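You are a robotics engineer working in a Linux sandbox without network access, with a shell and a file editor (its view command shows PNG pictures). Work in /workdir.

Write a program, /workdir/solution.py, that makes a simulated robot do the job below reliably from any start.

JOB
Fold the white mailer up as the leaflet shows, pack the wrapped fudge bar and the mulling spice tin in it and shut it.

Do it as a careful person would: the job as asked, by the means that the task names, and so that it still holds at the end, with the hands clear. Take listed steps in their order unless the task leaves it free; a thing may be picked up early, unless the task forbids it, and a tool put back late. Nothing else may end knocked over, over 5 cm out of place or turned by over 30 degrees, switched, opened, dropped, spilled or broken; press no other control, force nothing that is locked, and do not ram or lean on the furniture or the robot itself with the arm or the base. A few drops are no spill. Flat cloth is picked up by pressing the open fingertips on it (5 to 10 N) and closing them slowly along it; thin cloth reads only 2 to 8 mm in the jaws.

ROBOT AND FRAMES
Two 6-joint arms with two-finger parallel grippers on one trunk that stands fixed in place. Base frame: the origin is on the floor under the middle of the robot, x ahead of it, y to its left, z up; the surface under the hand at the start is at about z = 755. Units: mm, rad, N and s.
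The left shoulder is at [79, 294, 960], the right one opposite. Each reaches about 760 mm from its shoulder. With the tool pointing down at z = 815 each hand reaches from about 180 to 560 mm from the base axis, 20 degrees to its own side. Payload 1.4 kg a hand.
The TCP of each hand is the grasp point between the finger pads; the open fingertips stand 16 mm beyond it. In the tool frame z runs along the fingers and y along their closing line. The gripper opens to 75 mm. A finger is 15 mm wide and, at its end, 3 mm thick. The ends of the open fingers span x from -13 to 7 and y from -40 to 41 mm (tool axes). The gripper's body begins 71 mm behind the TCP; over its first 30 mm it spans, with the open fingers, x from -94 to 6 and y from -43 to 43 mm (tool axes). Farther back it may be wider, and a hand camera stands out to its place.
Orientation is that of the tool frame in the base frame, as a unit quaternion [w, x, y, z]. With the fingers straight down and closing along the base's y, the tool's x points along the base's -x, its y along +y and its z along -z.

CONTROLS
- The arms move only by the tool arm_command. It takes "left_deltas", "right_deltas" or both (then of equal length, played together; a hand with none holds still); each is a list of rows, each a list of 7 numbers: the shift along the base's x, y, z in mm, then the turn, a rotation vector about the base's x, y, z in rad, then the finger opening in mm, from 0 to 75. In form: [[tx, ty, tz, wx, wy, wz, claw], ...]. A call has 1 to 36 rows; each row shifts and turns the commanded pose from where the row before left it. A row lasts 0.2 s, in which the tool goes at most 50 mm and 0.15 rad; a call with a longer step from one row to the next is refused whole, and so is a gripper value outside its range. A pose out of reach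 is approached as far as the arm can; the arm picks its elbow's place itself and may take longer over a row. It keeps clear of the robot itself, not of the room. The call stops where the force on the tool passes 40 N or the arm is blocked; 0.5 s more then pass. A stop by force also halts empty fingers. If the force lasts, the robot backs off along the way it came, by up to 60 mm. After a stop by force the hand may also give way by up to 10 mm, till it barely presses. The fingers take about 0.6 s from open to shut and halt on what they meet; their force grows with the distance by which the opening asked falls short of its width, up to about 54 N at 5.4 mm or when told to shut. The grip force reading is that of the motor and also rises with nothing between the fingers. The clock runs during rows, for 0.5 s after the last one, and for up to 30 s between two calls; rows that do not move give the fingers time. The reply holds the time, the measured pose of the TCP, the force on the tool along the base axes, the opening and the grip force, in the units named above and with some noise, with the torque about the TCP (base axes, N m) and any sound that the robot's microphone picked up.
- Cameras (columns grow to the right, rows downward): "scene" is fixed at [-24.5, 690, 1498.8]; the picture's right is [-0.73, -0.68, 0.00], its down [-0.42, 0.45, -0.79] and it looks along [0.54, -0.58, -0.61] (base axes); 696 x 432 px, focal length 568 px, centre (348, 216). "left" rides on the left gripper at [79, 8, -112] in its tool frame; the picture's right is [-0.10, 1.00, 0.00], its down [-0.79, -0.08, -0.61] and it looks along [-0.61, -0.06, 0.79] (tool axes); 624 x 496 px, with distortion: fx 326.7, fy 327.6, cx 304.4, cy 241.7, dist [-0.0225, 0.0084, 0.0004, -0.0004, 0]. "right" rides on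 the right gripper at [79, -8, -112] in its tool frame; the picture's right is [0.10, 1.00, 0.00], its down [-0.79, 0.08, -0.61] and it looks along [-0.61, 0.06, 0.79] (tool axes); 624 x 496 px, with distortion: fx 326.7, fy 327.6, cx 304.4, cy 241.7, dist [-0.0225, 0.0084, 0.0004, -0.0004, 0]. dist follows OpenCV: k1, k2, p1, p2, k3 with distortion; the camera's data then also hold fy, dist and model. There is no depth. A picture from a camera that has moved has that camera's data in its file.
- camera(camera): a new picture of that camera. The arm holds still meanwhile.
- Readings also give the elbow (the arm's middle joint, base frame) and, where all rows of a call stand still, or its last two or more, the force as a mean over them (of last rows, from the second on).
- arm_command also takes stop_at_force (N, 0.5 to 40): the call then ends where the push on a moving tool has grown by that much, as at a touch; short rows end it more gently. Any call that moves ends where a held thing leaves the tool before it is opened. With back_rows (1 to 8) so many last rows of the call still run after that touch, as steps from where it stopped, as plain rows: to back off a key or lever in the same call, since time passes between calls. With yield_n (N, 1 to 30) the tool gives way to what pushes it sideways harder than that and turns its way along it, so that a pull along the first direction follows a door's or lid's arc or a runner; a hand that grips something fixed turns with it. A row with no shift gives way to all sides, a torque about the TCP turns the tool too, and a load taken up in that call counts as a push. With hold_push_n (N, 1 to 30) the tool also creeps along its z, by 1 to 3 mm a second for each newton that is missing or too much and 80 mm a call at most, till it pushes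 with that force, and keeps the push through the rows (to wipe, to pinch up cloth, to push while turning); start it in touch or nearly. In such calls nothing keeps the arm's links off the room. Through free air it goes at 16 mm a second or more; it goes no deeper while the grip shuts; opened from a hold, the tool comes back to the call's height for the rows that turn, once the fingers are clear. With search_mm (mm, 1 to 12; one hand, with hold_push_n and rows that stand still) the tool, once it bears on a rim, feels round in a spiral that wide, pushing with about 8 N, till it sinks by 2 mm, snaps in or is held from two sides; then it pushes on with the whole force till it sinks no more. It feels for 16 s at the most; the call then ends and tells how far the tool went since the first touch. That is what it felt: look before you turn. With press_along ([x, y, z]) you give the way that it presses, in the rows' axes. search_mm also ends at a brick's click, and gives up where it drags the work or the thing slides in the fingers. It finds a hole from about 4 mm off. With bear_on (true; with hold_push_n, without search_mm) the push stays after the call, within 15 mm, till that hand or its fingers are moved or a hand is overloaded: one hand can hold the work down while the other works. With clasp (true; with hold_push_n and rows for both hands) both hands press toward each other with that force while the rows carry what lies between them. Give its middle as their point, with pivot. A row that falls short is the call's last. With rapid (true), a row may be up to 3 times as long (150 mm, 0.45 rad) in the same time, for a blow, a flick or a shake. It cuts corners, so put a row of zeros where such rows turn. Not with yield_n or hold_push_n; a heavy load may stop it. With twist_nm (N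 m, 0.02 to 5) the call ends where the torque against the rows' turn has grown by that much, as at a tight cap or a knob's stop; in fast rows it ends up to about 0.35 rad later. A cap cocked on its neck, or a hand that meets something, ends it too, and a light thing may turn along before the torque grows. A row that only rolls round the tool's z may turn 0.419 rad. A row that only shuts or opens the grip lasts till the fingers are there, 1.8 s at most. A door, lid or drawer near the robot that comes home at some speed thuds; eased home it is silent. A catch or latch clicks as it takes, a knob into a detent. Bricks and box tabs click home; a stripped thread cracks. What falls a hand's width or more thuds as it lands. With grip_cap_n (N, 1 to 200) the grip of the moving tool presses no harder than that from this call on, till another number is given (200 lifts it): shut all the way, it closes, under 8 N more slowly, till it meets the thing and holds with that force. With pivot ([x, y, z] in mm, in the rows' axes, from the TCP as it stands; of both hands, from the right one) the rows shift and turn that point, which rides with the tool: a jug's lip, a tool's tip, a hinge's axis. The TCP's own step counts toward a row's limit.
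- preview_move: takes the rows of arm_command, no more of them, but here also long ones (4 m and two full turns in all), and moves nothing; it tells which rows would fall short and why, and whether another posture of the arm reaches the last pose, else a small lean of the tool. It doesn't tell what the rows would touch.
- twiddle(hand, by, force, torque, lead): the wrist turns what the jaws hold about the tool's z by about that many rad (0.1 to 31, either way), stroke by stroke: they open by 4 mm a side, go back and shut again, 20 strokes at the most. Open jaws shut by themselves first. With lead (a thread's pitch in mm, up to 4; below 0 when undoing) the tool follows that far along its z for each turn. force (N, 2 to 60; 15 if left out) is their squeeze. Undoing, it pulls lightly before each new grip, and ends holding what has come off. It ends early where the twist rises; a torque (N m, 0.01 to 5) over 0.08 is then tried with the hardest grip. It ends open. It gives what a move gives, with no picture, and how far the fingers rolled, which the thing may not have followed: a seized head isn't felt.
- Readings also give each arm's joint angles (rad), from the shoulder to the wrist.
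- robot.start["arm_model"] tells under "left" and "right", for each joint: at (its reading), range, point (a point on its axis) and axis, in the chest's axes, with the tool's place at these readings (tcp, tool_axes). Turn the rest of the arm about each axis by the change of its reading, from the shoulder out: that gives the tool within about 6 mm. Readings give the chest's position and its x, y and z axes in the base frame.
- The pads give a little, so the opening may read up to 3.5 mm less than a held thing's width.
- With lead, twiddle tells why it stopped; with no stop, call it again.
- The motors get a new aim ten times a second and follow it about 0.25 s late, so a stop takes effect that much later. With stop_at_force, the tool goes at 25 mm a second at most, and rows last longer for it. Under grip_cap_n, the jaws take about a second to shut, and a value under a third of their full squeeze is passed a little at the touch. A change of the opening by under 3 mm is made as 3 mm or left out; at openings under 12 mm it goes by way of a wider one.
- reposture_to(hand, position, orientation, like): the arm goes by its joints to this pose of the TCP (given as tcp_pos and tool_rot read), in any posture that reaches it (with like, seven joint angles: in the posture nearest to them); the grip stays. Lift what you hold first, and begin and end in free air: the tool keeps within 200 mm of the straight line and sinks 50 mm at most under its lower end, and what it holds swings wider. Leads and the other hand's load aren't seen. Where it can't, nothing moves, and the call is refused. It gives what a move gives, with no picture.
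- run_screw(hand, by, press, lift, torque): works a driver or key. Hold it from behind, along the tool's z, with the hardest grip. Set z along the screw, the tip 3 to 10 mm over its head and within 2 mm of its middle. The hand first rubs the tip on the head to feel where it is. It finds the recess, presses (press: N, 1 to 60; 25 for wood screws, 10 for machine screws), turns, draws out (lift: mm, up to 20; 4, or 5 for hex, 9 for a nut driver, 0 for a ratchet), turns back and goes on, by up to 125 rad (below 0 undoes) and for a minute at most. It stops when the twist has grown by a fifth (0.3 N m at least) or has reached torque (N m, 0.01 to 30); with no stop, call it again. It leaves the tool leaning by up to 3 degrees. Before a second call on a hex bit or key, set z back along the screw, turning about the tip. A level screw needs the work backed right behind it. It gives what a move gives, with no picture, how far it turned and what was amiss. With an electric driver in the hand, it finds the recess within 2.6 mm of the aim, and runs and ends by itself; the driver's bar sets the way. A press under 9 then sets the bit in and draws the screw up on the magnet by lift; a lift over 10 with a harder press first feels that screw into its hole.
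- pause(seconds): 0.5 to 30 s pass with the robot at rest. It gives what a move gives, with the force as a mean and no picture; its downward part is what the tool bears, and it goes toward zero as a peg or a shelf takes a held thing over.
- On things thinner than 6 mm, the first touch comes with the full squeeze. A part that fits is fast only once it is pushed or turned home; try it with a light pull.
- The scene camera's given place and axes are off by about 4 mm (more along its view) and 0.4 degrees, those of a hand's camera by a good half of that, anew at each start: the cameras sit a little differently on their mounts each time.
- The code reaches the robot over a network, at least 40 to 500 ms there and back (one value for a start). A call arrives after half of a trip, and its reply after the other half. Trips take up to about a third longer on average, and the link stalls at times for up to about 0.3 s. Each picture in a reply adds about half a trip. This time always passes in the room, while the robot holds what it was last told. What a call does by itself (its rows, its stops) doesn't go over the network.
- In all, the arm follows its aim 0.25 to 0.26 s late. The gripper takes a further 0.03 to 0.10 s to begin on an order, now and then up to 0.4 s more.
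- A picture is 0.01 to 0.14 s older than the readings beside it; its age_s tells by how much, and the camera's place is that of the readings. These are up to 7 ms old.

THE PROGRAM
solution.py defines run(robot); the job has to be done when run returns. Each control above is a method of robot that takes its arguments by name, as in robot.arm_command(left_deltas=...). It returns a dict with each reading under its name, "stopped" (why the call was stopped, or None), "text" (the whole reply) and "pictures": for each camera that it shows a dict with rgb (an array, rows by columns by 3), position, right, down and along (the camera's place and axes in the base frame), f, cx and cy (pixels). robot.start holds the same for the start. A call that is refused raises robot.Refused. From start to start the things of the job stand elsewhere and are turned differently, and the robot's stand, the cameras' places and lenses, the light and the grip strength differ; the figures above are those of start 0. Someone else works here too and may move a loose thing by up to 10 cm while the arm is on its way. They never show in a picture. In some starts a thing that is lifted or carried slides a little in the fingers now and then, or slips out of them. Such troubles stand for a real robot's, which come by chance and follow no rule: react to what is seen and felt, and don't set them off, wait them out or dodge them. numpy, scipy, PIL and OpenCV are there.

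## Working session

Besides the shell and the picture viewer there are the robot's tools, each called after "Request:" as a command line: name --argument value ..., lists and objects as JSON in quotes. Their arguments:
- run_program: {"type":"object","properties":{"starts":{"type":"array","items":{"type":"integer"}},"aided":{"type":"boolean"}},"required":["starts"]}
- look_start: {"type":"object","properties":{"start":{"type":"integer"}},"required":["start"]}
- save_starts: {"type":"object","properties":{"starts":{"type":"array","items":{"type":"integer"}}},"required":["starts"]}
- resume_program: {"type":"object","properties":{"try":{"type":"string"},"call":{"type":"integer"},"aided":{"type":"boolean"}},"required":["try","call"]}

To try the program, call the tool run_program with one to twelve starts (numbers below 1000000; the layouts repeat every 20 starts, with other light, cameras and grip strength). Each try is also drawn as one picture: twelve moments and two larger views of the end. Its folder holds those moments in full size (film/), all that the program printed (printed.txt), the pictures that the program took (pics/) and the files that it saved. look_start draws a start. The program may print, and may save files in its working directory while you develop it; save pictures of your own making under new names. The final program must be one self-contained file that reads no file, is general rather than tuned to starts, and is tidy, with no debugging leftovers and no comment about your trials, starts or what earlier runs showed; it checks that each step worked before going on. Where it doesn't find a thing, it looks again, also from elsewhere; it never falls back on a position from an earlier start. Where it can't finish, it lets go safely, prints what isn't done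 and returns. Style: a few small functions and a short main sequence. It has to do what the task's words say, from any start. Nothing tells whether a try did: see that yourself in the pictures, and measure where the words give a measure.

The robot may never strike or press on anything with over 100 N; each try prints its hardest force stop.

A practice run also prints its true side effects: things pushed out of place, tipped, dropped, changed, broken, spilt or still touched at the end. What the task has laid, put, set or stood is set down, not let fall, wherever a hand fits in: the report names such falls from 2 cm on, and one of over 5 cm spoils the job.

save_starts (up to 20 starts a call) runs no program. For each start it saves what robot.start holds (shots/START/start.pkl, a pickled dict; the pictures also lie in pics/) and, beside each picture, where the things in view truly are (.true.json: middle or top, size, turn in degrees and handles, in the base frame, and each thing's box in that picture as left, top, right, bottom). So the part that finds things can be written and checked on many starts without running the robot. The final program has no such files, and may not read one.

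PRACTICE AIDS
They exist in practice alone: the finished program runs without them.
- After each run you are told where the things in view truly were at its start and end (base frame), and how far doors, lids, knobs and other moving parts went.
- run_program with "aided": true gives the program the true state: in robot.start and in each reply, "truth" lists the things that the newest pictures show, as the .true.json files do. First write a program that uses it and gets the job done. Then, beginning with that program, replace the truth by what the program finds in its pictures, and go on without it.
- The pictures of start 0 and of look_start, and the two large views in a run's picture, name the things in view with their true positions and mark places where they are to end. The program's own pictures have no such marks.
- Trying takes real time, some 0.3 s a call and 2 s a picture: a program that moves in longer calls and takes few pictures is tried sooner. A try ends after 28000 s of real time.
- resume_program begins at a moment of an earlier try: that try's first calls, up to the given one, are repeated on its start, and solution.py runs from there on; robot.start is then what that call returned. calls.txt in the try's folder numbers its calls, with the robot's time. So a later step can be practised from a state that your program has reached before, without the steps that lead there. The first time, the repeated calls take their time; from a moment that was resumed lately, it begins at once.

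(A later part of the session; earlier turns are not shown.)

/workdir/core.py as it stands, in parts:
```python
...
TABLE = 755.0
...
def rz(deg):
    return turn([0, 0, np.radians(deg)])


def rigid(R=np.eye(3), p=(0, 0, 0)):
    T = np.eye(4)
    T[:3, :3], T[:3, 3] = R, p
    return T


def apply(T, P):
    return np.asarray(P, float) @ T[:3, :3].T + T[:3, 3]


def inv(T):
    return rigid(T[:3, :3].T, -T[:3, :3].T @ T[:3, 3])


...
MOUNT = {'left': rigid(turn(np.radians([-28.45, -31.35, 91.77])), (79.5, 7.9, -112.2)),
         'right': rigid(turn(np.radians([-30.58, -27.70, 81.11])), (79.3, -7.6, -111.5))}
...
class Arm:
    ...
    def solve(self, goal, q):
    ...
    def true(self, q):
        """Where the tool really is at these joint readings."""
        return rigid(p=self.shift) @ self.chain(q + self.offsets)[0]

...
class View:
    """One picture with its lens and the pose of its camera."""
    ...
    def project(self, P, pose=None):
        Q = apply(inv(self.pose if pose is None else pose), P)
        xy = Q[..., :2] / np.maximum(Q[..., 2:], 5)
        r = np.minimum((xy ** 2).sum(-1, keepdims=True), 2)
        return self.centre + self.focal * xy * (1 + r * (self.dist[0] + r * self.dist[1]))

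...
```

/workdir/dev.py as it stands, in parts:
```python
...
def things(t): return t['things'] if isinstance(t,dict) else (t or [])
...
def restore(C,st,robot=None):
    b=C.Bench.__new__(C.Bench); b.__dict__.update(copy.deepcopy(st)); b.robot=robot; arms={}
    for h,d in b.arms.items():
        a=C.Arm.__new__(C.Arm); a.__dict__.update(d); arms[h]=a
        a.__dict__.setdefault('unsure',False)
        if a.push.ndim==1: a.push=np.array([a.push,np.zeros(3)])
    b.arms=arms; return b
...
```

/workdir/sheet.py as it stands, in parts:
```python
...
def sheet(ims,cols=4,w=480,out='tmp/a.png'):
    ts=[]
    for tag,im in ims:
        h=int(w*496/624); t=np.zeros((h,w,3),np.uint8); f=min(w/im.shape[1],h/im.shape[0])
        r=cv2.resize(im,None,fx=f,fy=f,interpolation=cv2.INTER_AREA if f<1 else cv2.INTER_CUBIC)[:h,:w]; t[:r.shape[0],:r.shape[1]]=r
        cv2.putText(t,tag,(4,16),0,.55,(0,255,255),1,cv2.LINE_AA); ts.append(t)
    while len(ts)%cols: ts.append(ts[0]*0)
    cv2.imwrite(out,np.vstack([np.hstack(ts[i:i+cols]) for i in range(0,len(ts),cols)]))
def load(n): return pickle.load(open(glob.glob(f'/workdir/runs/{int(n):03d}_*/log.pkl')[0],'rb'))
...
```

```bash
cd /workdir && for n in 027 032 037 038 042 043; do echo "=== $n"; sed -E "s/ (LI|LO|LT|RI|RO|RT)=[-0-9]+//g" runs/${n}_*/out.txt | cut -c1-170; done; cat sheet.py vis.py | head -60
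```

```text
=== 027
41 pressed 60.3 12.5 l[168.3 101.7  -1.6] F[  0.3   3.1 -21.9] | M315,33,1 y1 t0 
42 20 w58.0 7.7 l[171.8  95.   12.7] F[  0.6   3.4 -21.1] | M315,33,1 y1 t0 LW=26
43 38 w56.1 0.1 l[172.7  88.2  20.5] F[  0.5   2.9 -20.6] | M315,33,1 y1 t0 LW=47
46 off l[175.2 103.5  59.4] F[ 0.  -0.5  0.8] | M315,33,1 y1 t0 LW=20
MARK wing call 50 t 76.7
55 in l[168.7  83.2   5.3] F[-0.7 -1.   0. ] | M315,33,1 y1 t0 LW=49
57 10 l[162.9  80.8  24.7] F[-0.  -1.7 -0.1] | M315,32,11 y1 t5 back=1 LW=47 lid=1 RBE=1 RFE=1
58 25 l[151.7  75.8  52.6] F[-0.1 -0.9  0.1] | M315,30,29 y1 t13 back=2 LW=37 lid=2 RBE=1 RFE=2
59 40 l[132.6  72.1  74.9] F[ 0.4 -0.8  0.3] | M315,26,43 y1 t19 back=2 LW=30 lid=2 RBE=1 RFE=1
60 55 l[114.4  71.4  91.5] F[-1.2 -0.4  0.3] | M315,24,50 y1 t22 back=2 LW=27 lid=1 RBE=1 RFE=1
62 70 l[80.2 69.8 94.2] F[-0.4  0.3  0.8] | M315,33,1 y1 t0 LW=24 RBE=1 RFE=1
63 85 l[52.6 70.5 94.8] F[-0.6  0.8  0.5] | M315,33,1 y1 t0 LW=24 RBE=1 RFE=1
64 100 l[28.4 71.2 94.7] F[ 0.1 -0.2 -0.4] | M315,33,1 y1 t0 LW=24 RBE=1 RFE=1
66 115 l[ 6.5 72.2 86.8] F[ 0.2 -0.6 -0.8] | M315,33,1 y1 t0 RBE=1 RFE=1
67 130 l[-13.5  73.3  72.5] F[-0.1 -0.1 -0.4] | M315,33,1 y1 t0 RBE=1 RFE=1
68 142 l[-26.2  74.1  56.4] F[0.1 0.5 0.2] | M315,33,1 y1 t0 RBE=1 RFE=1
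70 off l[ 94.7 170.1  90.3] F[-0.4 -0.  -0.1] | M315,33,1 y1 t0 LW=24 RBE=1 RFE=1
MARK end call 71 t 109.0
=== 032
58 in l[168.5  83.8   5.5] F[-0.3 -1.3 -0.4]/5 | M315,33,0 y1 t0 LW=50
59 up l[56.8 77.2 96.6] F[-4.4 -1.9 -0.7]/7 | M315,33,0 y1 t0 back=89 flap=-2 LW=27
60 down l[147.1  76.1  61.4] F[ 0.1 -0.4  0.1]/4 | M315,33,0 y1 t0 back=45 flap=-1 LW=27 lid=2
64 held r[   0.5 -194.4   -0. ] F[ -0.   -0.1 -20.7]/25 | M314,32,1 y1 t0 back=44 flap=-1 LW=27 lid=1
MARK half call 64 t 109.8
65 back 65 [91.8 70.  82.5] l[88.2 69.9 81. ] F[-0.9  0.3 -0. ]/5 | M314,32,2 y1 t1 back=68 flap=-1 LW=26 lid=2 RFE=1
66 back 90 [54.5 70.  81.9] l[50.1 69.8 81.6] F[-2.1 -0.1 -0.7]/4 | M314,32,1 y1 t0 back=94 flap=-1 LW=26 lid=2 RFE=1
67 back 115 [19.9 70.  74.3] l[13.4 71.4 69.6] F[-1.6  0.3 -1. ]/3 | M314,32,1 y1 t0 back=123 LW=26 lid=2
68 back 130 [ 1.9 70.  62.8] l[-0.8 71.9 58.8] F[-2.  -0.  -1.9]/4 | M314,32,1 y1 t0 back=135 LBE=-1 LW=26 lid=3 RBE=-1
69 back 143 [-10.7  70.   49.2] l[-4.3 69.8 51.9] F[-2.5 -0.9 -5.1]/7 | M314,32,0 y1 t0 back=139 LBE=-5 LW=26 lid=7 RBE=-5
70 bear l[-7. 70. 50.] F[-2.9 -1.3 -5.5]/7 | M314,32,0 y1 t0 back=141 LBE=-9 LW=26 lid=7 RBE=-9
72 off l[90.7 69.9 82. ] F[ 0.1 -0.1 -0.2]/4 | M314,32,1 y1 t0 back=76 flap=-1 LBE=-1 LW=26 lid=1 RBE=-1 RFE=1
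73 out l[ 91.2 170.2  82.5] F[ 0.2 -0.5 -0.4]/3 | M314,32,1 y1 t0 LBE=-1 LW=26 lid=1 RBE=-1 RFE=1
74 wait l[ 91.2 170.2  82.5] F[ 0.2 -0.5 -0.4]/3 | M314,32,1 y1 t0 LBE=-1 LW=26 lid=1 RBE=-1 RFE=1
76 end | M314,32,1 y1 t0 LBE=-1 LW=26 lid=1 RBE=-1 RFE=1
MARK end call 76 t 140.1
=== 037
69 dragged l[ 86.  135.3   5.5] F[ 1.8 -0.6 -6. ]/5 r[  87.9 -207.1    2.8] F[-0.3 -0.1 -2. ]/3 | M397,3,0 y0 t0 LW=25
75 fix [-1.8  3.  -4.1] [ 0.3  0.  -0.1] 149 [0.3 0.3 0.5]
80 down w74.8 0.1 l[-85.1  49.7   3.1] F[ 0.5 -0.  -5.7]/8 | M398,2,1 y-1 t0 back=34
81 closed w66.8 0.1 l[-86.5  50.7   1.9] F[ 1.3 -0.1 -5.7]/6 | M398,2,1 y-1 t0 back=34
83 pressed w59.5 11.7 l[-88.8  50.   -0.1] F[  0.1   0.2 -18.6]/19 | M396,2,1 y-1 t0 back=34
84 20 w58.8 8.1 l[-84.5  51.2  12. ] F[ -2.   -0.1 -16.4]/17 | M396,2,0 y-1 t0 back=34 front=23
85 38 w57.9 3.1 l[-78.2  51.9  19.7] F[ -1.   -0.6 -16.2]/17 | M396,2,0 y-1 t0 back=34 front=41
88 off l[-86.7  49.2  62.2] F[0.2 0.  0.3]/2 | M396,2,0 y-1 t0 back=34 front=19
MARK peeled call 88 t 152.3
93 front 45 [-99.9 -55.   32.3] l[-101.6  -54.    29.3] F[2.1 0.4 1.2]/5 | M396,2,2 y-1 t0 back=34 front=33
94 front 70 [-77.6 -55.   47.2] l[-90.1 -52.5  41.7] F[ 4.3 -0.2 -0. ]/7 | M396,2,1 y-1 t0 back=34 front=50
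95 front 100 [-48.8 -55.   51.3] l[-45.2 -53.   53.2] F[ 3.5 -0.5 -1.4]/7 | M397,2,1 y-1 t0 back=34 front=98
96 front 120 [-32.  -55.   46.6] l[-28.4 -52.7  47.7] F[ 3.1 -0.3 -2.4]/6 | M397,2,1 y-1 t0 back=34 front=118
97 front 135 [-21.1 -55.   39.3] l[-17.2 -52.6  39.3] F[ 2.7 -0.2 -3.1]/6 | M397,2,0 y-1 t0 back=34 front=135
98 hard l[-15.9 -52.2  32.8] F[  4.   -1.2 -14.6]/16 | M397,2,0 y-1 t0 back=34 front=140 LFE=-6 RFE=-6
99 dwelt l[-15.9 -52.2  32.8] F[  4.   -1.2 -14.6]/16 | M397,2,0 y-1 t0 back=34 front=148 LFE=-28 RFE=-28
100 off l[-82.2 -54.  107.2] F[-0.1  0.4  0.8]/2 | M397,2,1 y-1 t0 back=34 front=88 LFE=-12 RFE=-12
MARK front call 101 t 189.2
Traceback (most recent call last):
  File "/workdir/dev.py", line 54, in guarded
    try: f(b)
         ~^^^
  File "solution.py", line 19, in main
    go(b,{1:[H(1,(-50,150,120),-90,22),H(1,(60,220,110),-45,15,-25),back_pt(r-12,r,180)[0],back_pt(r-12,r,76)[0]]})
    ~~^^^^^^^^^^^^^^^^^^^^^^^^^^^^^^^^^^^^^^^^^^^^^^^^^^^^^^^^^^^^^^^^^^^^^^^^^^^^^^^^^^^^^^^^^^^^^^^^^^^^^^^^^^^^^
  File "/workdir/exp_common.py", line 28, in go
    def go(b,paths,grip={},**k): return b.move(**{NAME[s]:p for s,p in paths.items()},grip={NAME[s]:w for s,w in grip.items()},**k)
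                                        ~~~~~~^^^^^^^^^^^^^^^^^^^^^^^^^^^^^^^^^^^^^^^^^^^^^^^^^^^^^^^^^^^^^^^^^^^^^^^^^^^^^^^^^^^^^
  File "/workdir/core.py", line 425, in move
    rows[side] += [arm.row(blend(A, B, f), a + f * (b - a), width) for f in np.arange(1, n + 1) / n]
                   ~~~~~~~^^^^^^^^^^^^^^^^^^^^^^^^^^^^^^^^^^^^^^^^
  File "/workdir/core.py", line 148, in row
    self.wanted = self.joints_for(pose, self.wanted)
                  ~~~~~~~~~~~~~~~^^^^^^^^^^^^^^^^^^^
  File "/workdir/core.py", line 143, in joints_for
    return self.solve(rigid(p=-self.shift) @ pose @ rigid(p=-TIP), q + self.offsets) - self.offsets
           ~~~~~~~~~~^^^^^^^^^^^^^^^^^^^^^^^^^^^^^^^^^^^^^^^^^^^^^^^^^^^^^^^^^^^^^^^
  File "/workdir/core.py", line 133, in solve
    raise Stuck(f'the {self.side} hand cannot reach {goal[:3, 3].round()}')
core.Stuck: the left hand cannot reach [541. 206. 814.]
MARK end call 103 t 193.6
=== 038
105 top l[32.5 73.3 75.9] F[-6.2 -1.6 -6.6]/9 | M385,2,14 y2 t6 back=95 LFE=-12 LW=18 lid=-14 RBE=-3 RFE=-12
106 hard l[-2.2 76.2 29. ] F[ -4.8  -0.2 -10. ]/13 | M384,3,0 y2 t0 back=140 LBE=-6 LFE=-12 LW=23 lid=-3 RBE=-6 RFE=-12
107 dwelt l[-2.2 76.2 29. ] F[ -4.8  -0.2 -10. ]/13 | M384,3,0 y2 t0 back=146 LBE=-22 LFE=-12 LW=23 lid=-3 RBE=-22
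108 off l[88.4 69.4 78.4] F[-0.1  0.1 -0.1]/5 | M384,3,1 y2 t0 back=85 flap=-1 LBE=-9 LW=23 lid=-3 RBE=-9 RFE=-12
111 over | M384,3,1 y2 t0 LBE=-9 LFE=-12 LW=23 RBE=-9 RFE=-12
MARK walls call 111 t 228.0
113 ear 90 l[58.3 83.2 63.1] F[ 2.6 -2.1 -3.3]/2 | M384,3,6 y2 t4 back=105 LBE=-9 LFE=-12 LW=77 lid=-1 RBE=-9 RFE=-12
115 ear top [69.5 47.9 35.6] l[120.8  96.1  68.5] F[-3.4 -8.1 -4.5]/14 | M387,2,10 y2 t5 back=75 LBE=-9 LW=138 lid=-7 RBE=-8 RFE=-12
116 ear off l[ 58.  159.6  82.2] F[-0.8  0.2  0.5]/1 | M387,3,1 y2 t0 LBE=-5 LFE=-12 LW=81 RBE=-9 RFE=-12
118 ear 90 l[-31.3  92.8  27. ] F[ 2.7 -2.9 -0.8]/4 | M397,4,1 y-1 t0 front=107 LBE=-5 LFE=7 LW=81 RBE=-9 RFE=-12
120 ear top [-35.8  47.9  34.2] l[-46.3  46.9  33.7] F[ 0.  -0.5 -0.9]/1 | M397,4,1 y-1 t0 back=84 front=97 LBE=-5 LFE=5 LW=81 RBE=-9 RFE=-12
121 ear off l[-15.8 159.3  65.5] F[0.1 0.  0. ]/2 | M399,4,1 y-1 t0 LBE=-5 LFE=5 LW=81 RBE=-9 RFE=-12
123 over | M399,4,1 y-1 t0 LBE=-5 LFE=5 LW=81 RBE=-9 RFE=-12
129 ear 90 r[ 62.9 -95.4  60.8] F[ 3.9  5.  -5.4]/8 | M399,4,2 y-1 t1 back=116 LBE=-5 LFE=5 LW=81 RBE=-9 RW=2
131 ear top [ 69.5 -47.9  35.6] r[102.4 -83.3  66.3] F[  8.6   5.9 -11.7]/28 | M447,39,17 y13 t11 back=124 LBE=-14 LFE=17 LW=81 RBE=8 RFE=-12 RW=28
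132 ear off r[  60.7 -160.6   82.8] F[-0.4  0.1  0.5]/2 | M439,34,1 y10 t0 back=86 LBE=-8 LFE=4 LW=81 RFE=-12 RW=13
134 ear 90 r[ 16.3 -97.6  47.6] F[-1.3  5.7 -3.5]/7 | M439,34,1 y10 t0 front=95 LBE=-8 LFE=4 LW=81 RFE=12 RW=13
136 ear top [-35.8 -47.9  34.2] r[-44.1 -46.6  32.9] F[ 0.1  0.6 -0.4]/1 | M439,34,1 y10 t0 front=88 LBE=-8 LFE=4 LW=81 RFE=1 RW=13
137 ear off r[ -11.9 -160.7   65.3] F[-0.1  0.2  0.2]/2 | M439,34,1 y10 t0 front=88 LBE=-8 LFE=4 LW=81 RFE=1 RW=13
139 over | M439,34,1 y10 t0 front=88 LBE=-8 LFE=4 LW=81 RFE=1 RW=13
144 over | M439,29,1 y11 t0 LBE=-8 LFE=4 LW=81 RFE=1 RW=13
MARK end call 144 t 328.5
=== 042
114 held r[ -3.3 -26.1   0.6] F[ -0.    0.6 -20.1]/23 | M383,5,0 y3 t0 back=78 front=82 LBE=-9 LFE=-12 LW=23 lid=-4 RBE=-9 RFE=-12
118 twisted [ 64.4 102.5 119.2] l[ 77.1 104.  114.9] F[-1.8  0.4  1.7]/4 | M383,6,0 y4 t0 back=75 flap=-22 front=82 LBE=-9 LW=-13 lid=10 RBE=-9 RFE=-12
119 flat l[ 59.8 142.4 163.5] F[-0.2  0.1  0.6]/2 | M382,6,0 y4 t0 back=79 flap=-11 front=81 LBE=-9 LW=3 lid=1 RBE=-9 RFE=-12
121 over | M382,6,0 y4 t0 back=79 front=81 LFE=-12 LW=3 lid=1 RBE=-9 RFE=-12
124 at l[ 90.  126.3  23.7] F[-0.4  0.1  0.5]/2 | M383,6,0 y4 t0 back=76 front=81 LBE=-9 lid=1 RBE=-9 RFE=-12
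125 45 [ 41.2 114.2  31.3] l[ 47.3 112.4  35.6] F[-1.4 -0.5 -0. ]/1 | M383,6,0 y4 t0 back=79 front=81 LBE=62 LFE=-12 lid=1 RBE=-9 RFE=-12
126 95 [26.  88.8 33.3] l[26.6 84.3 35.9] F[-0.1  0.1  0.3]/3 | M383,6,0 y4 t0 back=77 front=81 LBE=110 LFE=-12 lid=1 RBE=-9 RFE=-12
128 top [41.5 56.2 29.9] l[48.4 53.8 35.9] F[ 1.5 -0.8 -1.2]/3 | M383,6,0 y4 t0 back=67 front=81 LBE=154 LFE=-12 lid=1 RBE=-9 RFE=-12
131 off l[ 25.1 166.6  58.4] F[ 1.3 -1.3 -1.9]/3 | M383,6,0 y4 t0 back=67 front=81 LBE=92 LFE=-12 RBE=-9 RFE=-12
135 at l[-86.  125.8  24.1] F[ 0.2 -0.1 -0.3]/3 | M383,6,0 y4 t0 back=67 front=81 LBE=92 LFE=-12 lid=1 RBE=-9 RFE=-12
136 45 [-38.7 114.2  30.7] l[-43.6 115.   31.1] F[ 1.4 -0.8 -1. ]/3 | M383,6,0 y4 t0 back=67 front=82 LBE=92 LFE=53 lid=1 RBE=-9 RFE=-12
137 95 [-24.9  88.8  32.3] l[-22.9  86.7  34.5] F[-0.2 -1.  -0.4]/2 | M383,6,0 y4 t0 back=67 front=81 LBE=92 LFE=108 RBE=-9 RFE=-12
139 top [-40.6  56.2  29.5] l[-47.5  54.8  28.5] F[-0.6 -0.1  0.2]/3 | M383,6,0 y4 t0 back=67 front=74 LBE=92 LFE=164 lid=1 RBE=-9 RFE=-12
142 off l[-29.3 165.8  55.7] F[0.3 0.2 0.6]/2 | M383,6,0 y4 t0 back=67 front=74 LBE=92 LFE=98 lid=1 RBE=-9 RFE=-12
144 over | M383,6,0 y4 t0 back=67 front=74 LBE=92 LFE=98 lid=1 RBE=-9 RFE=-12
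148 held l[-5.5 26.8 -2.1] F[ -0.2   0.1 -18.8]/20 | M383,6,0 y4 t0 back=67 front=74 LBE=92 LFE=98 lid=1 RBE=-9 RFE=-12
150 over | M383,6,0 y4 t0 back=67 front=74 LBE=92 LFE=98 lid=1 RFE=-12
152 at r[  93.5 -126.7   18.3] F[ 1.1  0.5 -0.6]/1 | M383,6,0 y4 t0 back=67 front=74 LBE=92 LFE=98 lid=1 RBE=-9
153 45 [  48.  -114.2   34.4] r[  52.  -122.9   32.5] F[-0.9  1.8 -0.1]/3 | M383,6,0 y4 t0 back=80 front=74 LBE=92 LFE=98 lid=1 RBE=32 RFE=-12
154 95 [ 33.5 -88.8  38.7] r[ 34.4 -88.6  38.1] F[0.4 1.3 0.2]/2 | M383,6,0 y4 t0 back=78 front=74 LBE=92 LFE=98 lid=1 RBE=101 RFE=-12
156 top [ 47.9 -56.2  31.4] r[ 54.6 -56.7  34.6] F[ 1.3  1.1 -1. ]/4 | M383,6,0 y4 t0 back=61 front=74 LBE=92 LFE=98 lid=1 RBE=158 RFE=-12
159 off r[  38.2 -166.    63.1] F[-0.5 -0.2  1. ]/3 | M383,6,0 y4 t0 back=64 front=74 LBE=92 LFE=98 RBE=94 RFE=-12
162 at r[ -88.5 -125.4   20.9] F[ 0.  -0.1  0.2]/1 | M383,6,0 y4 t0 back=64 front=74 LBE=92 LFE=98 lid=1 RBE=94 RFE=-11
163 45 [ -42.7 -114.2   32.9] r[ -41.6 -113.8   34.5] F[ 0.9  1.5 -0.9]/3 | M383,6,0 y4 t0 back=64 front=80 LBE=92 LFE=98 lid=1 RBE=94 RFE=53
164 95 [-29.3 -88.8  36. ] r[-23.3 -83.9  41. ] F[-0.7  1.2 -1. ]/2 | M383,6,0 y4 t0 back=64 front=80 LBE=92 LFE=98 RBE=94 RFE=104
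166 top [-44.4 -56.2  30.7] r[-54.  -56.5  29.2] F[-0.8  0.1 -0.4]/3 | M383,6,0 y4 t0 back=64 front=72 LBE=92 LFE=98 lid=1 RBE=94 RFE=163
169 off r[ -25.4 -166.5   64. ] F[-0.2  1.4 -1.8]/1 | M383,6,0 y4 t0 back=64 front=72 LBE=92 LFE=98 lid=1 RBE=94 RFE=97
171 over | M383,6,0 y4 t0 back=64 front=72 LBE=92 LFE=98 lid=1 RBE=94 RFE=97
Traceback (most recent call last):
  File "/workdir/dev.py", line 59, in guarded
    try: f(b)
         ~^^^
  File "solution.py", line 11, in main
    if s<0: go(b,{1:[(b.aim('left'),(0,0,-10))]*3},{1:20}); nudge_back(b,-1); go(b,{s:[H(s,(-30,190,120),-90,22)]},{s:20})
                                                            ~~~~~~~~~~^^^^^^
  File "/workdir/exp_common.py", line 220, in nudge_back
    go(b,{s:[T@rigid(p=(0,0,-90)),T]},{s:44}); go(b,{s:[P(r),(P(101),(-1,0,0))]},step=10); wait(b,3); tp(b,'nudged',s)
    ~~^^^^^^^^^^^^^^^^^^^^^^^^^^^^^^^^^^^^^^^
  File "/workdir/exp_common.py", line 28, in go
    def go(b,paths,grip={},**k): return b.move(**{NAME[s]:p for s,p in paths.items()},grip={NAME[s]:w for s,w in grip.items()},**k)
                                        ~~~~~~^^^^^^^^^^^^^^^^^^^^^^^^^^^^^^^^^^^^^^^^^^^^^^^^^^^^^^^^^^^^^^^^^^^^^^^^^^^^^^^^^^^^^
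  File "/workdir/core.py", line 425, in move
    rows[side] += [arm.row(blend(A, B, f), a + f * (b - a), width) for f in np.arange(1, n + 1) / n]
                   ~~~~~~~^^^^^^^^^^^^^^^^^^^^^^^^^^^^^^^^^^^^^^^^
  File "/workdir/core.py", line 148, in row
    self.wanted = self.joints_for(pose, self.wanted)
                  ~~~~~~~~~~~~~~~^^^^^^^^^^^^^^^^^^^
  File "/workdir/core.py", line 143, in joints_for
    return self.solve(rigid(p=-self.shift) @ pose @ rigid(p=-TIP), q + self.offsets) - self.offsets
           ~~~~~~~~~~^^^^^^^^^^^^^^^^^^^^^^^^^^^^^^^^^^^^^^^^^^^^^^^^^^^^^^^^^^^^^^^
  File "/workdir/core.py", line 133, in solve
    raise Stuck(f'the {self.side} hand cannot reach {goal[:3, 3].round()}')
core.Stuck: the right hand cannot reach [ 487. -128.  931.]
MARK end call 173 t 376.2
=== 043
176 over | M382,6,0 y4 t0 back=66 front=72 LBE=92 LFE=97 RBE=94 RFE=97
MARK ears call 176 t 381.9
179 front held r[-52.4 -44.4  43.4] F[-0.4  0.2 -9.6]/10 | M384,5,1 y4 t0 back=67 front=91 LBE=92 LFE=97 RBE=94 RFE=97
181 over | M384,5,1 y4 t0 back=67 front=91 LBE=92 LFE=97 RBE=94 RFE=97
183 ear gripped l[37.9 86.3 45.3] F[-0.2 -0.4  0.1]/2 | M385,4,0 y4 t0 back=64 front=91 LBE=92 LFE=97 lid=-1 RBE=94 RFE=97
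184 nudged [19.7 85.3 33.7] l[19.3 86.8 33.1] F[ 0.4 -0.3 -2. ]/6 | M385,4,0 y4 t0 back=91 front=91 LBE=90 LFE=97 lid=-1 RBE=94 RFE=97
185 left it l[-25.8  83.9  86.6] F[0.  0.1 0.2]/4 | M385,4,1 y4 t0 back=86 front=91 LBE=90 LFE=97 lid=-1 RBE=94 RFE=97
187 over | M385,4,0 y4 t0 back=86 front=91 LBE=90 LFE=97 lid=-1 RBE=94 RFE=97
MARK gripped call 187 t 405.1
192 tilted r[-45.6 -22.4  53.5] F[ 1.  -0.6 -8. ]/7 | M394,20,7 y4 t4 back=84 front=90 LFE=97 lid=-1 RBE=94 RFE=97
194 under l[  1.1 202.4  22.2] F[0.2 0.1 0.2]/2 r[-50.7 -38.8  44.4] F[-0.3 -1.  -8.6]/10 | M389,11,3 y5 t2 back=84 front=90 LBE=90 LFE=97 lid=-1 RBE=94 RFE=97
195 60 [  0.  161.4  90.4] l[  1.9 157.1  95.7] F[ 0.4  0.2 -0.5]/1 | M389,11,3 y5 t2 back=84 front=90 LBE=90 LFE=97 RBE=94 RFE=97
196 120 [  0.   67.4 109.4] l[ -2.6  62.5 110.1] F[ 0.1  0.5 -0. ]/2 | M389,11,3 y5 t2 back=84 flap=-11 front=90 LBE=90 LFE=97 lid=-1 RBE=94 RFE=97
198 150 [ 0.  57.4 90.8] l[-5.2 55.7 86.1] F[-0.1  0.4  0.5]/1 | M389,11,3 y5 t2 back=84 front=90 LBE=90 LFE=97 lid=-1 RBE=94 RFE=97
199 180 [ 0.  70.9 70.5] l[-7.9 74.7 62.8] F[0.  0.4 0.3]/3 | M389,11,3 y5 t2 back=84 front=90 LBE=90 LFE=97 lid=-1 RBE=94 RFE=97
201 210 [ 0.  72.9 47.2] l[-7.6 82.5 39.9] F[-0.   0.3 -0. ]/2 | M389,11,3 y5 t1 back=84 front=90 LBE=90 LFE=97 lid=-1 RBE=94 RFE=97
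202 240 [ 0.  80.4 29.7] l[-3.8 85.  27. ] F[ 0.2 -0.  -0.5]/1 | M389,11,3 y5 t1 back=84 front=90 LBE=90 LFE=97 lid=-1 RBE=94 RFE=97
204 270 [ 0.  86.6 22.6] l[-1.1 84.2 22.5] F[ 0.4 -0.  -0.2]/2 | M389,10,3 y5 t1 back=83 front=90 LBE=96 LFE=98 lid=-1 RBE=94 RFE=97
206 squeezed 2.4 l[-0.8 89.5 21.6] F[-0.  -0.6 -0.1]/2 | M389,10,2 y5 t1 back=83 front=90 LBE=95 LFE=95 RBE=94 RFE=97
208 off l[ -0.1  87.1 101.2] F[-0.3 -0.   0.7]/3 | M389,10,2 y5 t1 back=82 front=90 LBE=92 LFE=95 lid=-1 RBE=94 RFE=97
210 over | M389,9,2 y5 t1 back=82 front=90 LBE=92 LFE=95 lid=-1 RBE=94 RFE=97
MARK end call 210 t 443.6
import sys,pickle,cv2,numpy as np,glob
def sheet(ims,cols=4,w=480,out='tmp/a.png'):
    ts=[]
    for tag,im in ims:
        h=int(w*496/624); t=np.zeros((h,w,3),np.uint8); f=min(w/im.shape[1],h/im.shape[0])
        r=cv2.resize(im,None,fx=f,fy=f,interpolation=cv2.INTER_AREA if f<1 else cv2.INTER_CUBIC)[:h,:w]; t[:r.shape[0],:r.shape[1]]=r
        cv2.putText(t,tag,(4,16),0,.55,(0,255,255),1,cv2.LINE_AA); ts.append(t)
    while len(ts)%cols: ts.append(ts[0]*0)
    cv2.imwrite(out,np.vstack([np.hstack(ts[i:i+cols]) for i in range(0,len(ts),cols)]))
def load(n): return pickle.load(open(glob.glob(f'/workdir/runs/{int(n):03d}_*/log.pkl')[0],'rb'))
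if __name__=='__main__':
    log=load(sys.argv[1]); idx=eval(sys.argv[2]) if len(sys.argv)>2 and sys.argv[2]!='all' else range(len(log))
    sheet([(f"{i} {log[i]['cam']} {log[i]['tag']}",log[i]['pic']['rgb'][...,::-1].copy()) for i in idx],*map(int,sys.argv[3:]))
from dev import *
from scipy.ndimage import map_coordinates
def camof(pic): return A(pic['position'],float),Rot.from_matrix(np.column_stack([pic['right'],pic['down'],pic['along']])).as_matrix()
def proj(pic,c,R,P):
    q=(P-c)@R; x=q[...,0]/q[...,2]; y=q[...,1]/q[...,2]
    if 'dist' in pic:
        k1,k2,p1,p2,k3=pic['dist']; r=x*x+y*y; d=1+r*(k1+r*(k2+r*k3))
        x,y=x*d+2*p1*x*y+p2*(r+2*x*x),y*d+p1*(r+2*y*y)+2*p2*x*y
    return np.stack([pic['cx']+pic['f']*x,pic['cy']+pic.get('fy',pic['f'])*y],-1)
def rectify(pic,c,R,o,xr,yr,s,z=3):
    v,u=np.mgrid[0:int((xr[1]-xr[0])*s),0:int((yr[1]-yr[0])*s)]
    P=np.stack([xr[1]-v/s,yr[1]-u/s,np.full(u.shape,float(z))],-1)+o
    uv=proj(pic,c,R,P).astype('f4'); uv[((P-c)@R[:,2])<10]=-9
    return cv2.remap(pic['rgb'],uv[...,0],uv[...,1],cv2.INTER_CUBIC)
def fingermask(pic,h,w):
    pass
```

```bash
cd /workdir && cat > tmp/v1.py <<'EOF'
import sys; sys.path.insert(0,'/workdir')
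from sheet import *
L=load(50); print([(i,l['cam'],l['tag']) for i,l in enumerate(L)])
M=load(48); print([(i,l['cam'],l['tag']) for i,l in enumerate(M)])
ims=[(l['cam']+l['tag'],l['pic']['rgb'][...,::-1].copy()) for l in [M[-2],M[-1]]+[L[i] for i in(1,2,3,5,7,9,11,12)]]
sheet(ims,5,390)
EOF
python3 tmp/v1.py
```

```text
[(0, 'left', '236 x'), (1, 'left', '241 pre'), (2, 'left', '244 pre2'), (3, 'left', '252 fix'), (4, 'left', '257 in'), (5, 'left', '261 after'), (6, 'right', '263 x'), (7, 'right', '266 pre'), (8, 'right', '271 pre2'), (9, 'right', '279 fix'), (10, 'right', '284 in'), (11, 'right', '288 after'), (12, 'left', '291 over')]
[(0, 'right', '231 over'), (1, 'left', '233 fudge'), (2, 'right', '234 tin')]
```

View /workdir/tmp/a.png

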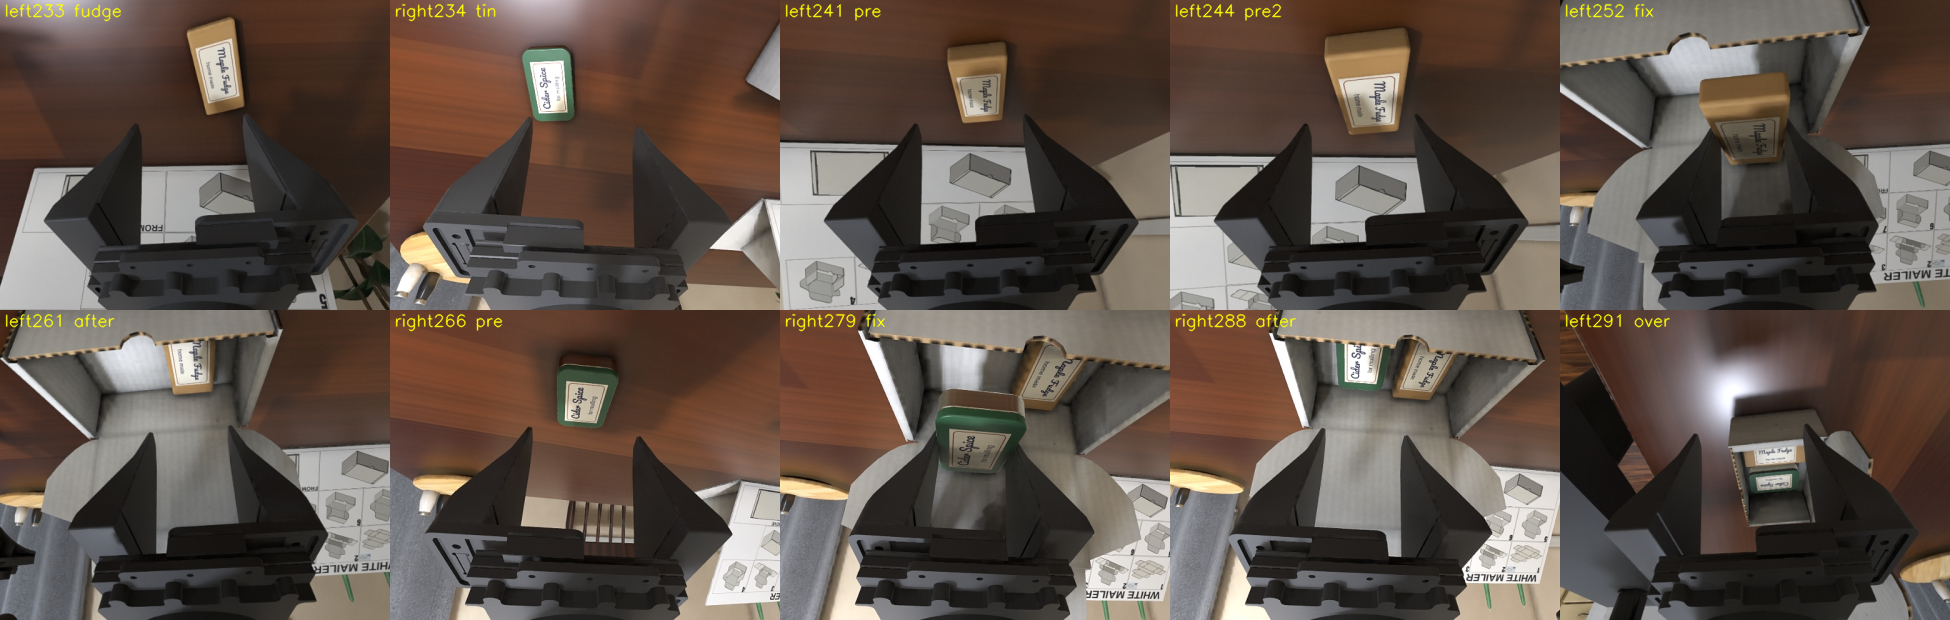

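```bash
cd /workdir && cat > tmp/v2.py <<'EOF'
import sys; sys.path.insert(0,'/workdir')
import pickle, json, core as C
from core import *
from sheet import *
from dev import *
def ortho(v,T,xr,yr,s,z):
    r,c=np.mgrid[0:int(2*xr*s),0:int(2*yr*s)]
    P=apply(T,np.stack([xr-r/s,yr-c/s,np.full(r.shape,float(z))],-1)); uv=v.project(P).astype('f4')
    return cv2.remap(v.rgb,uv[...,0],uv[...,1],cv2.INTER_CUBIC)
ims=[]
for run,i in((48,1),(48,2),(50,1),(50,2),(50,7),(50,8)):
    l=load(run)[i]; b=restore(C,l['state']); v=View(l['pic']); a=b.arms[l['cam']]; v.pose=a.true(a.solve(v.given@inv(MOUNT[l['cam']]),a.q))@a.mount
    t=[x for x in things(l['truth']) if x['name']==('wrapped fudge bar' if l['cam']=='left' else 'mulling spice tin')][0]
    im=ortho(v,b.gauge@rigid(rz(t['yaw']),(*t['centre'][:2],TABLE)),60,40,4,18)
    for k in range(-50,51,10): cv2.line(im,(0,240+4*k),(8,240+4*k),(255,255,0))
    for k in range(-30,31,10): cv2.line(im,(160+4*k,0),(160+4*k,8),(255,255,0))
    ims.append(im[...,::-1]); print(t)
row=np.hstack(ims)
sm=[]
for n in range(20):
    S=pickle.load(open(f'shots/{n}/start.pkl','rb')); T=json.load(open(f'shots/{n}/pics/000_scene.true.json')); v=View(S['pictures']['scene']); col=[]
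    for name in('wrapped fudge bar','mulling spice tin'):
        t=[x for x in things(T) if x['name']==name]
        col.append(ortho(v,rigid(rz(t[0]['yaw']),(*t[0]['centre'][:2],TABLE)),60,48,1,18)[...,::-1] if t else np.zeros((120,96,3),'u1'))
    sm.append(np.vstack(col))
cv2.imwrite('tmp/a.png',np.vstack([row,np.hstack(sm)]))
EOF
python3 tmp/v2.py
```

```text
{'name': 'wrapped fudge bar', 'centre': [493.0, 380.0, 764.0], 'size': [92.0, 46.0, 18.0], 'yaw': 13.0, 'tilt': 0, 'foot_top_z': [755.0, 773.0]}
{'name': 'mulling spice tin', 'centre': [490.0, -304.0, 764.0], 'size': [81.0, 49.0, 18.0], 'yaw': -168.0, 'tilt': 0, 'foot_top_z': [755.0, 773.0]}
{'name': 'wrapped fudge bar', 'centre': [493.0, 380.0, 764.0], 'size': [92.0, 46.0, 18.0], 'yaw': 13.0, 'tilt': 0, 'foot_top_z': [755.0, 773.0]}
{'name': 'wrapped fudge bar', 'centre': [493.0, 380.0, 764.0], 'size': [92.0, 46.0, 18.0], 'yaw': 13.0, 'tilt': 0, 'foot_top_z': [755.0, 773.0]}
{'name': 'mulling spice tin', 'centre': [490.0, -304.0, 764.0], 'size': [81.0, 49.0, 18.0], 'yaw': -168.0, 'tilt': 0, 'foot_top_z': [755.0, 773.0]}
{'name': 'mulling spice tin', 'centre': [490.0, -304.0, 764.0], 'size': [81.0, 49.0, 18.0], 'yaw': -168.0, 'tilt': 0, 'foot_top_z': [755.0, 773.0]}
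```

View /workdir/tmp/a.png

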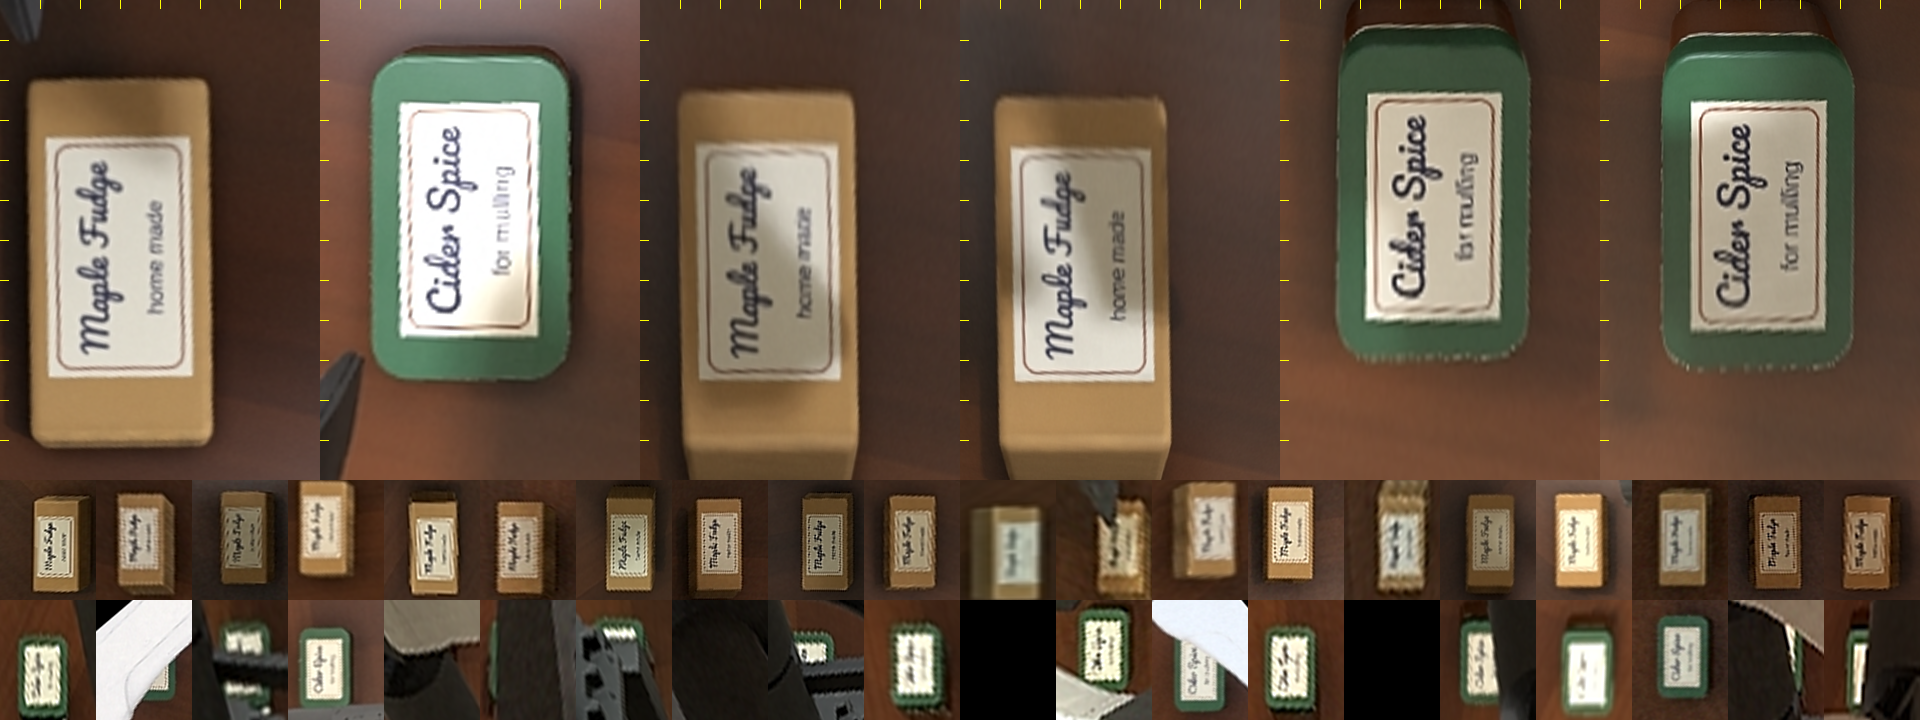

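```bash
cd /workdir && cat tmp/lay2.py | cut -c1-250 && python3 - <<'EOF'
import json,sys
sys.path.insert(0,'/workdir')
from dev import things
for n in range(20):
    d={}
    for c in('scene','left','right'):
        for t in things(json.load(open(f'shots/{n}/pics/000_{c}.true.json'))):
            if t['name'] in('white mailer','wrapped fudge bar','mulling spice tin'): d[t['name'][:2]]=(int(t['centre'][0]),int(t['centre'][1]),int(t['yaw']))
    print(n,d.get('wh'),d.get('wr'),d.get('mu'))
EOF
```

```text
import sys; sys.path.insert(0,'/workdir')
from plan import *
import json,glob
flat=np.vstack([c[:,:2] for c in CLOUD.values()])
def rect(t):
    c=np.array(t['centre'][:2]); R=rz(t['yaw'])[:2,:2]; return c,R,np.array(t['size'][:2])/2
def d(P,r):
    q=np.abs((P-r[0])@r[1])-r[2]; return np.linalg.norm(np.maximum(q,0),axis=1).min()
for n in range(20):
    T={}
    for f in glob.glob(f'shots/{n}/pics/*.true.json'):
        for t in json.load(open(f))['things']: T[t['name']]=t
    m=np.array(T['white mailer']['centre'][:2]); it=[rect(T[k]) for k in('wrapped fudge bar','mulling spice tin') if k in T]
    ok=[]
    for y in range(-90,140,10):
        c=min(d(flat+m+f*(np.array([310,y])-m),r) for r in it for f in(.25,.5,.75,1))
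        ends=np.array([(310+x,y+s*yy) for s in(1,-1) for x,yy in((0,235),(0,255))])
        c2=min(d(ends,r) for r in it)
        if c>12 and c2>15: ok.append(y)
    print(n,m,[(r[0]-m,round(np.degrees(np.arctan2(r[1][1,0],r[1][0,0])))) for r in it],min(ok),max(ok))
0 (425, 80, -90) (578, 450, -136) (589, -282, -66)
1 (325, 80, -90) (493, 380, 13) (490, -304, -168)
2 (275, -70, -90) (381, 311, -159) (403, -379, -94)
3 (325, -70, -90) (454, 312, -7) (457, -337, -98)
4 (375, -20, -90) (534, 345, 122) (528, -298, -95)
5 (375, 130, -90) (511, 474, -93) (544, -192, -44)
6 (325, 80, -90) (445, 435, 145) (476, -184, -95)
7 (375, -20, -90) (521, 329, 1) (544, -294, 88)
8 (275, 30, -90) (434, 368, 168) (404, -239, -93)
9 (325, 80, -90) (388, 474, 20) (479, -289, -103)
10 (425, 130, -90) (585, 492, 151) None
11 (275, 80, -90) (428, 413, 25) (401, -192, -94)
12 (375, 130, -90) (466, 458, 141) (513, -240, -71)
13 (425, 30, -90) (556, 348, -9) (565, -311, -96)
14 (425, 130, -90) (508, 504, -93) None
15 (275, 80, -90) (384, 406, -44) (430, -225, 97)
16 (375, 80, -90) (478, 421, -139) (537, -223, 114)
17 (375, 130, -90) (461, 478, -77) (527, -219, -117)
18 (275, -70, -90) (369, 288, 62) (405, -413, -88)
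19 (325, 80, -90) (408, 457, -164) (486, -292, 110)
```

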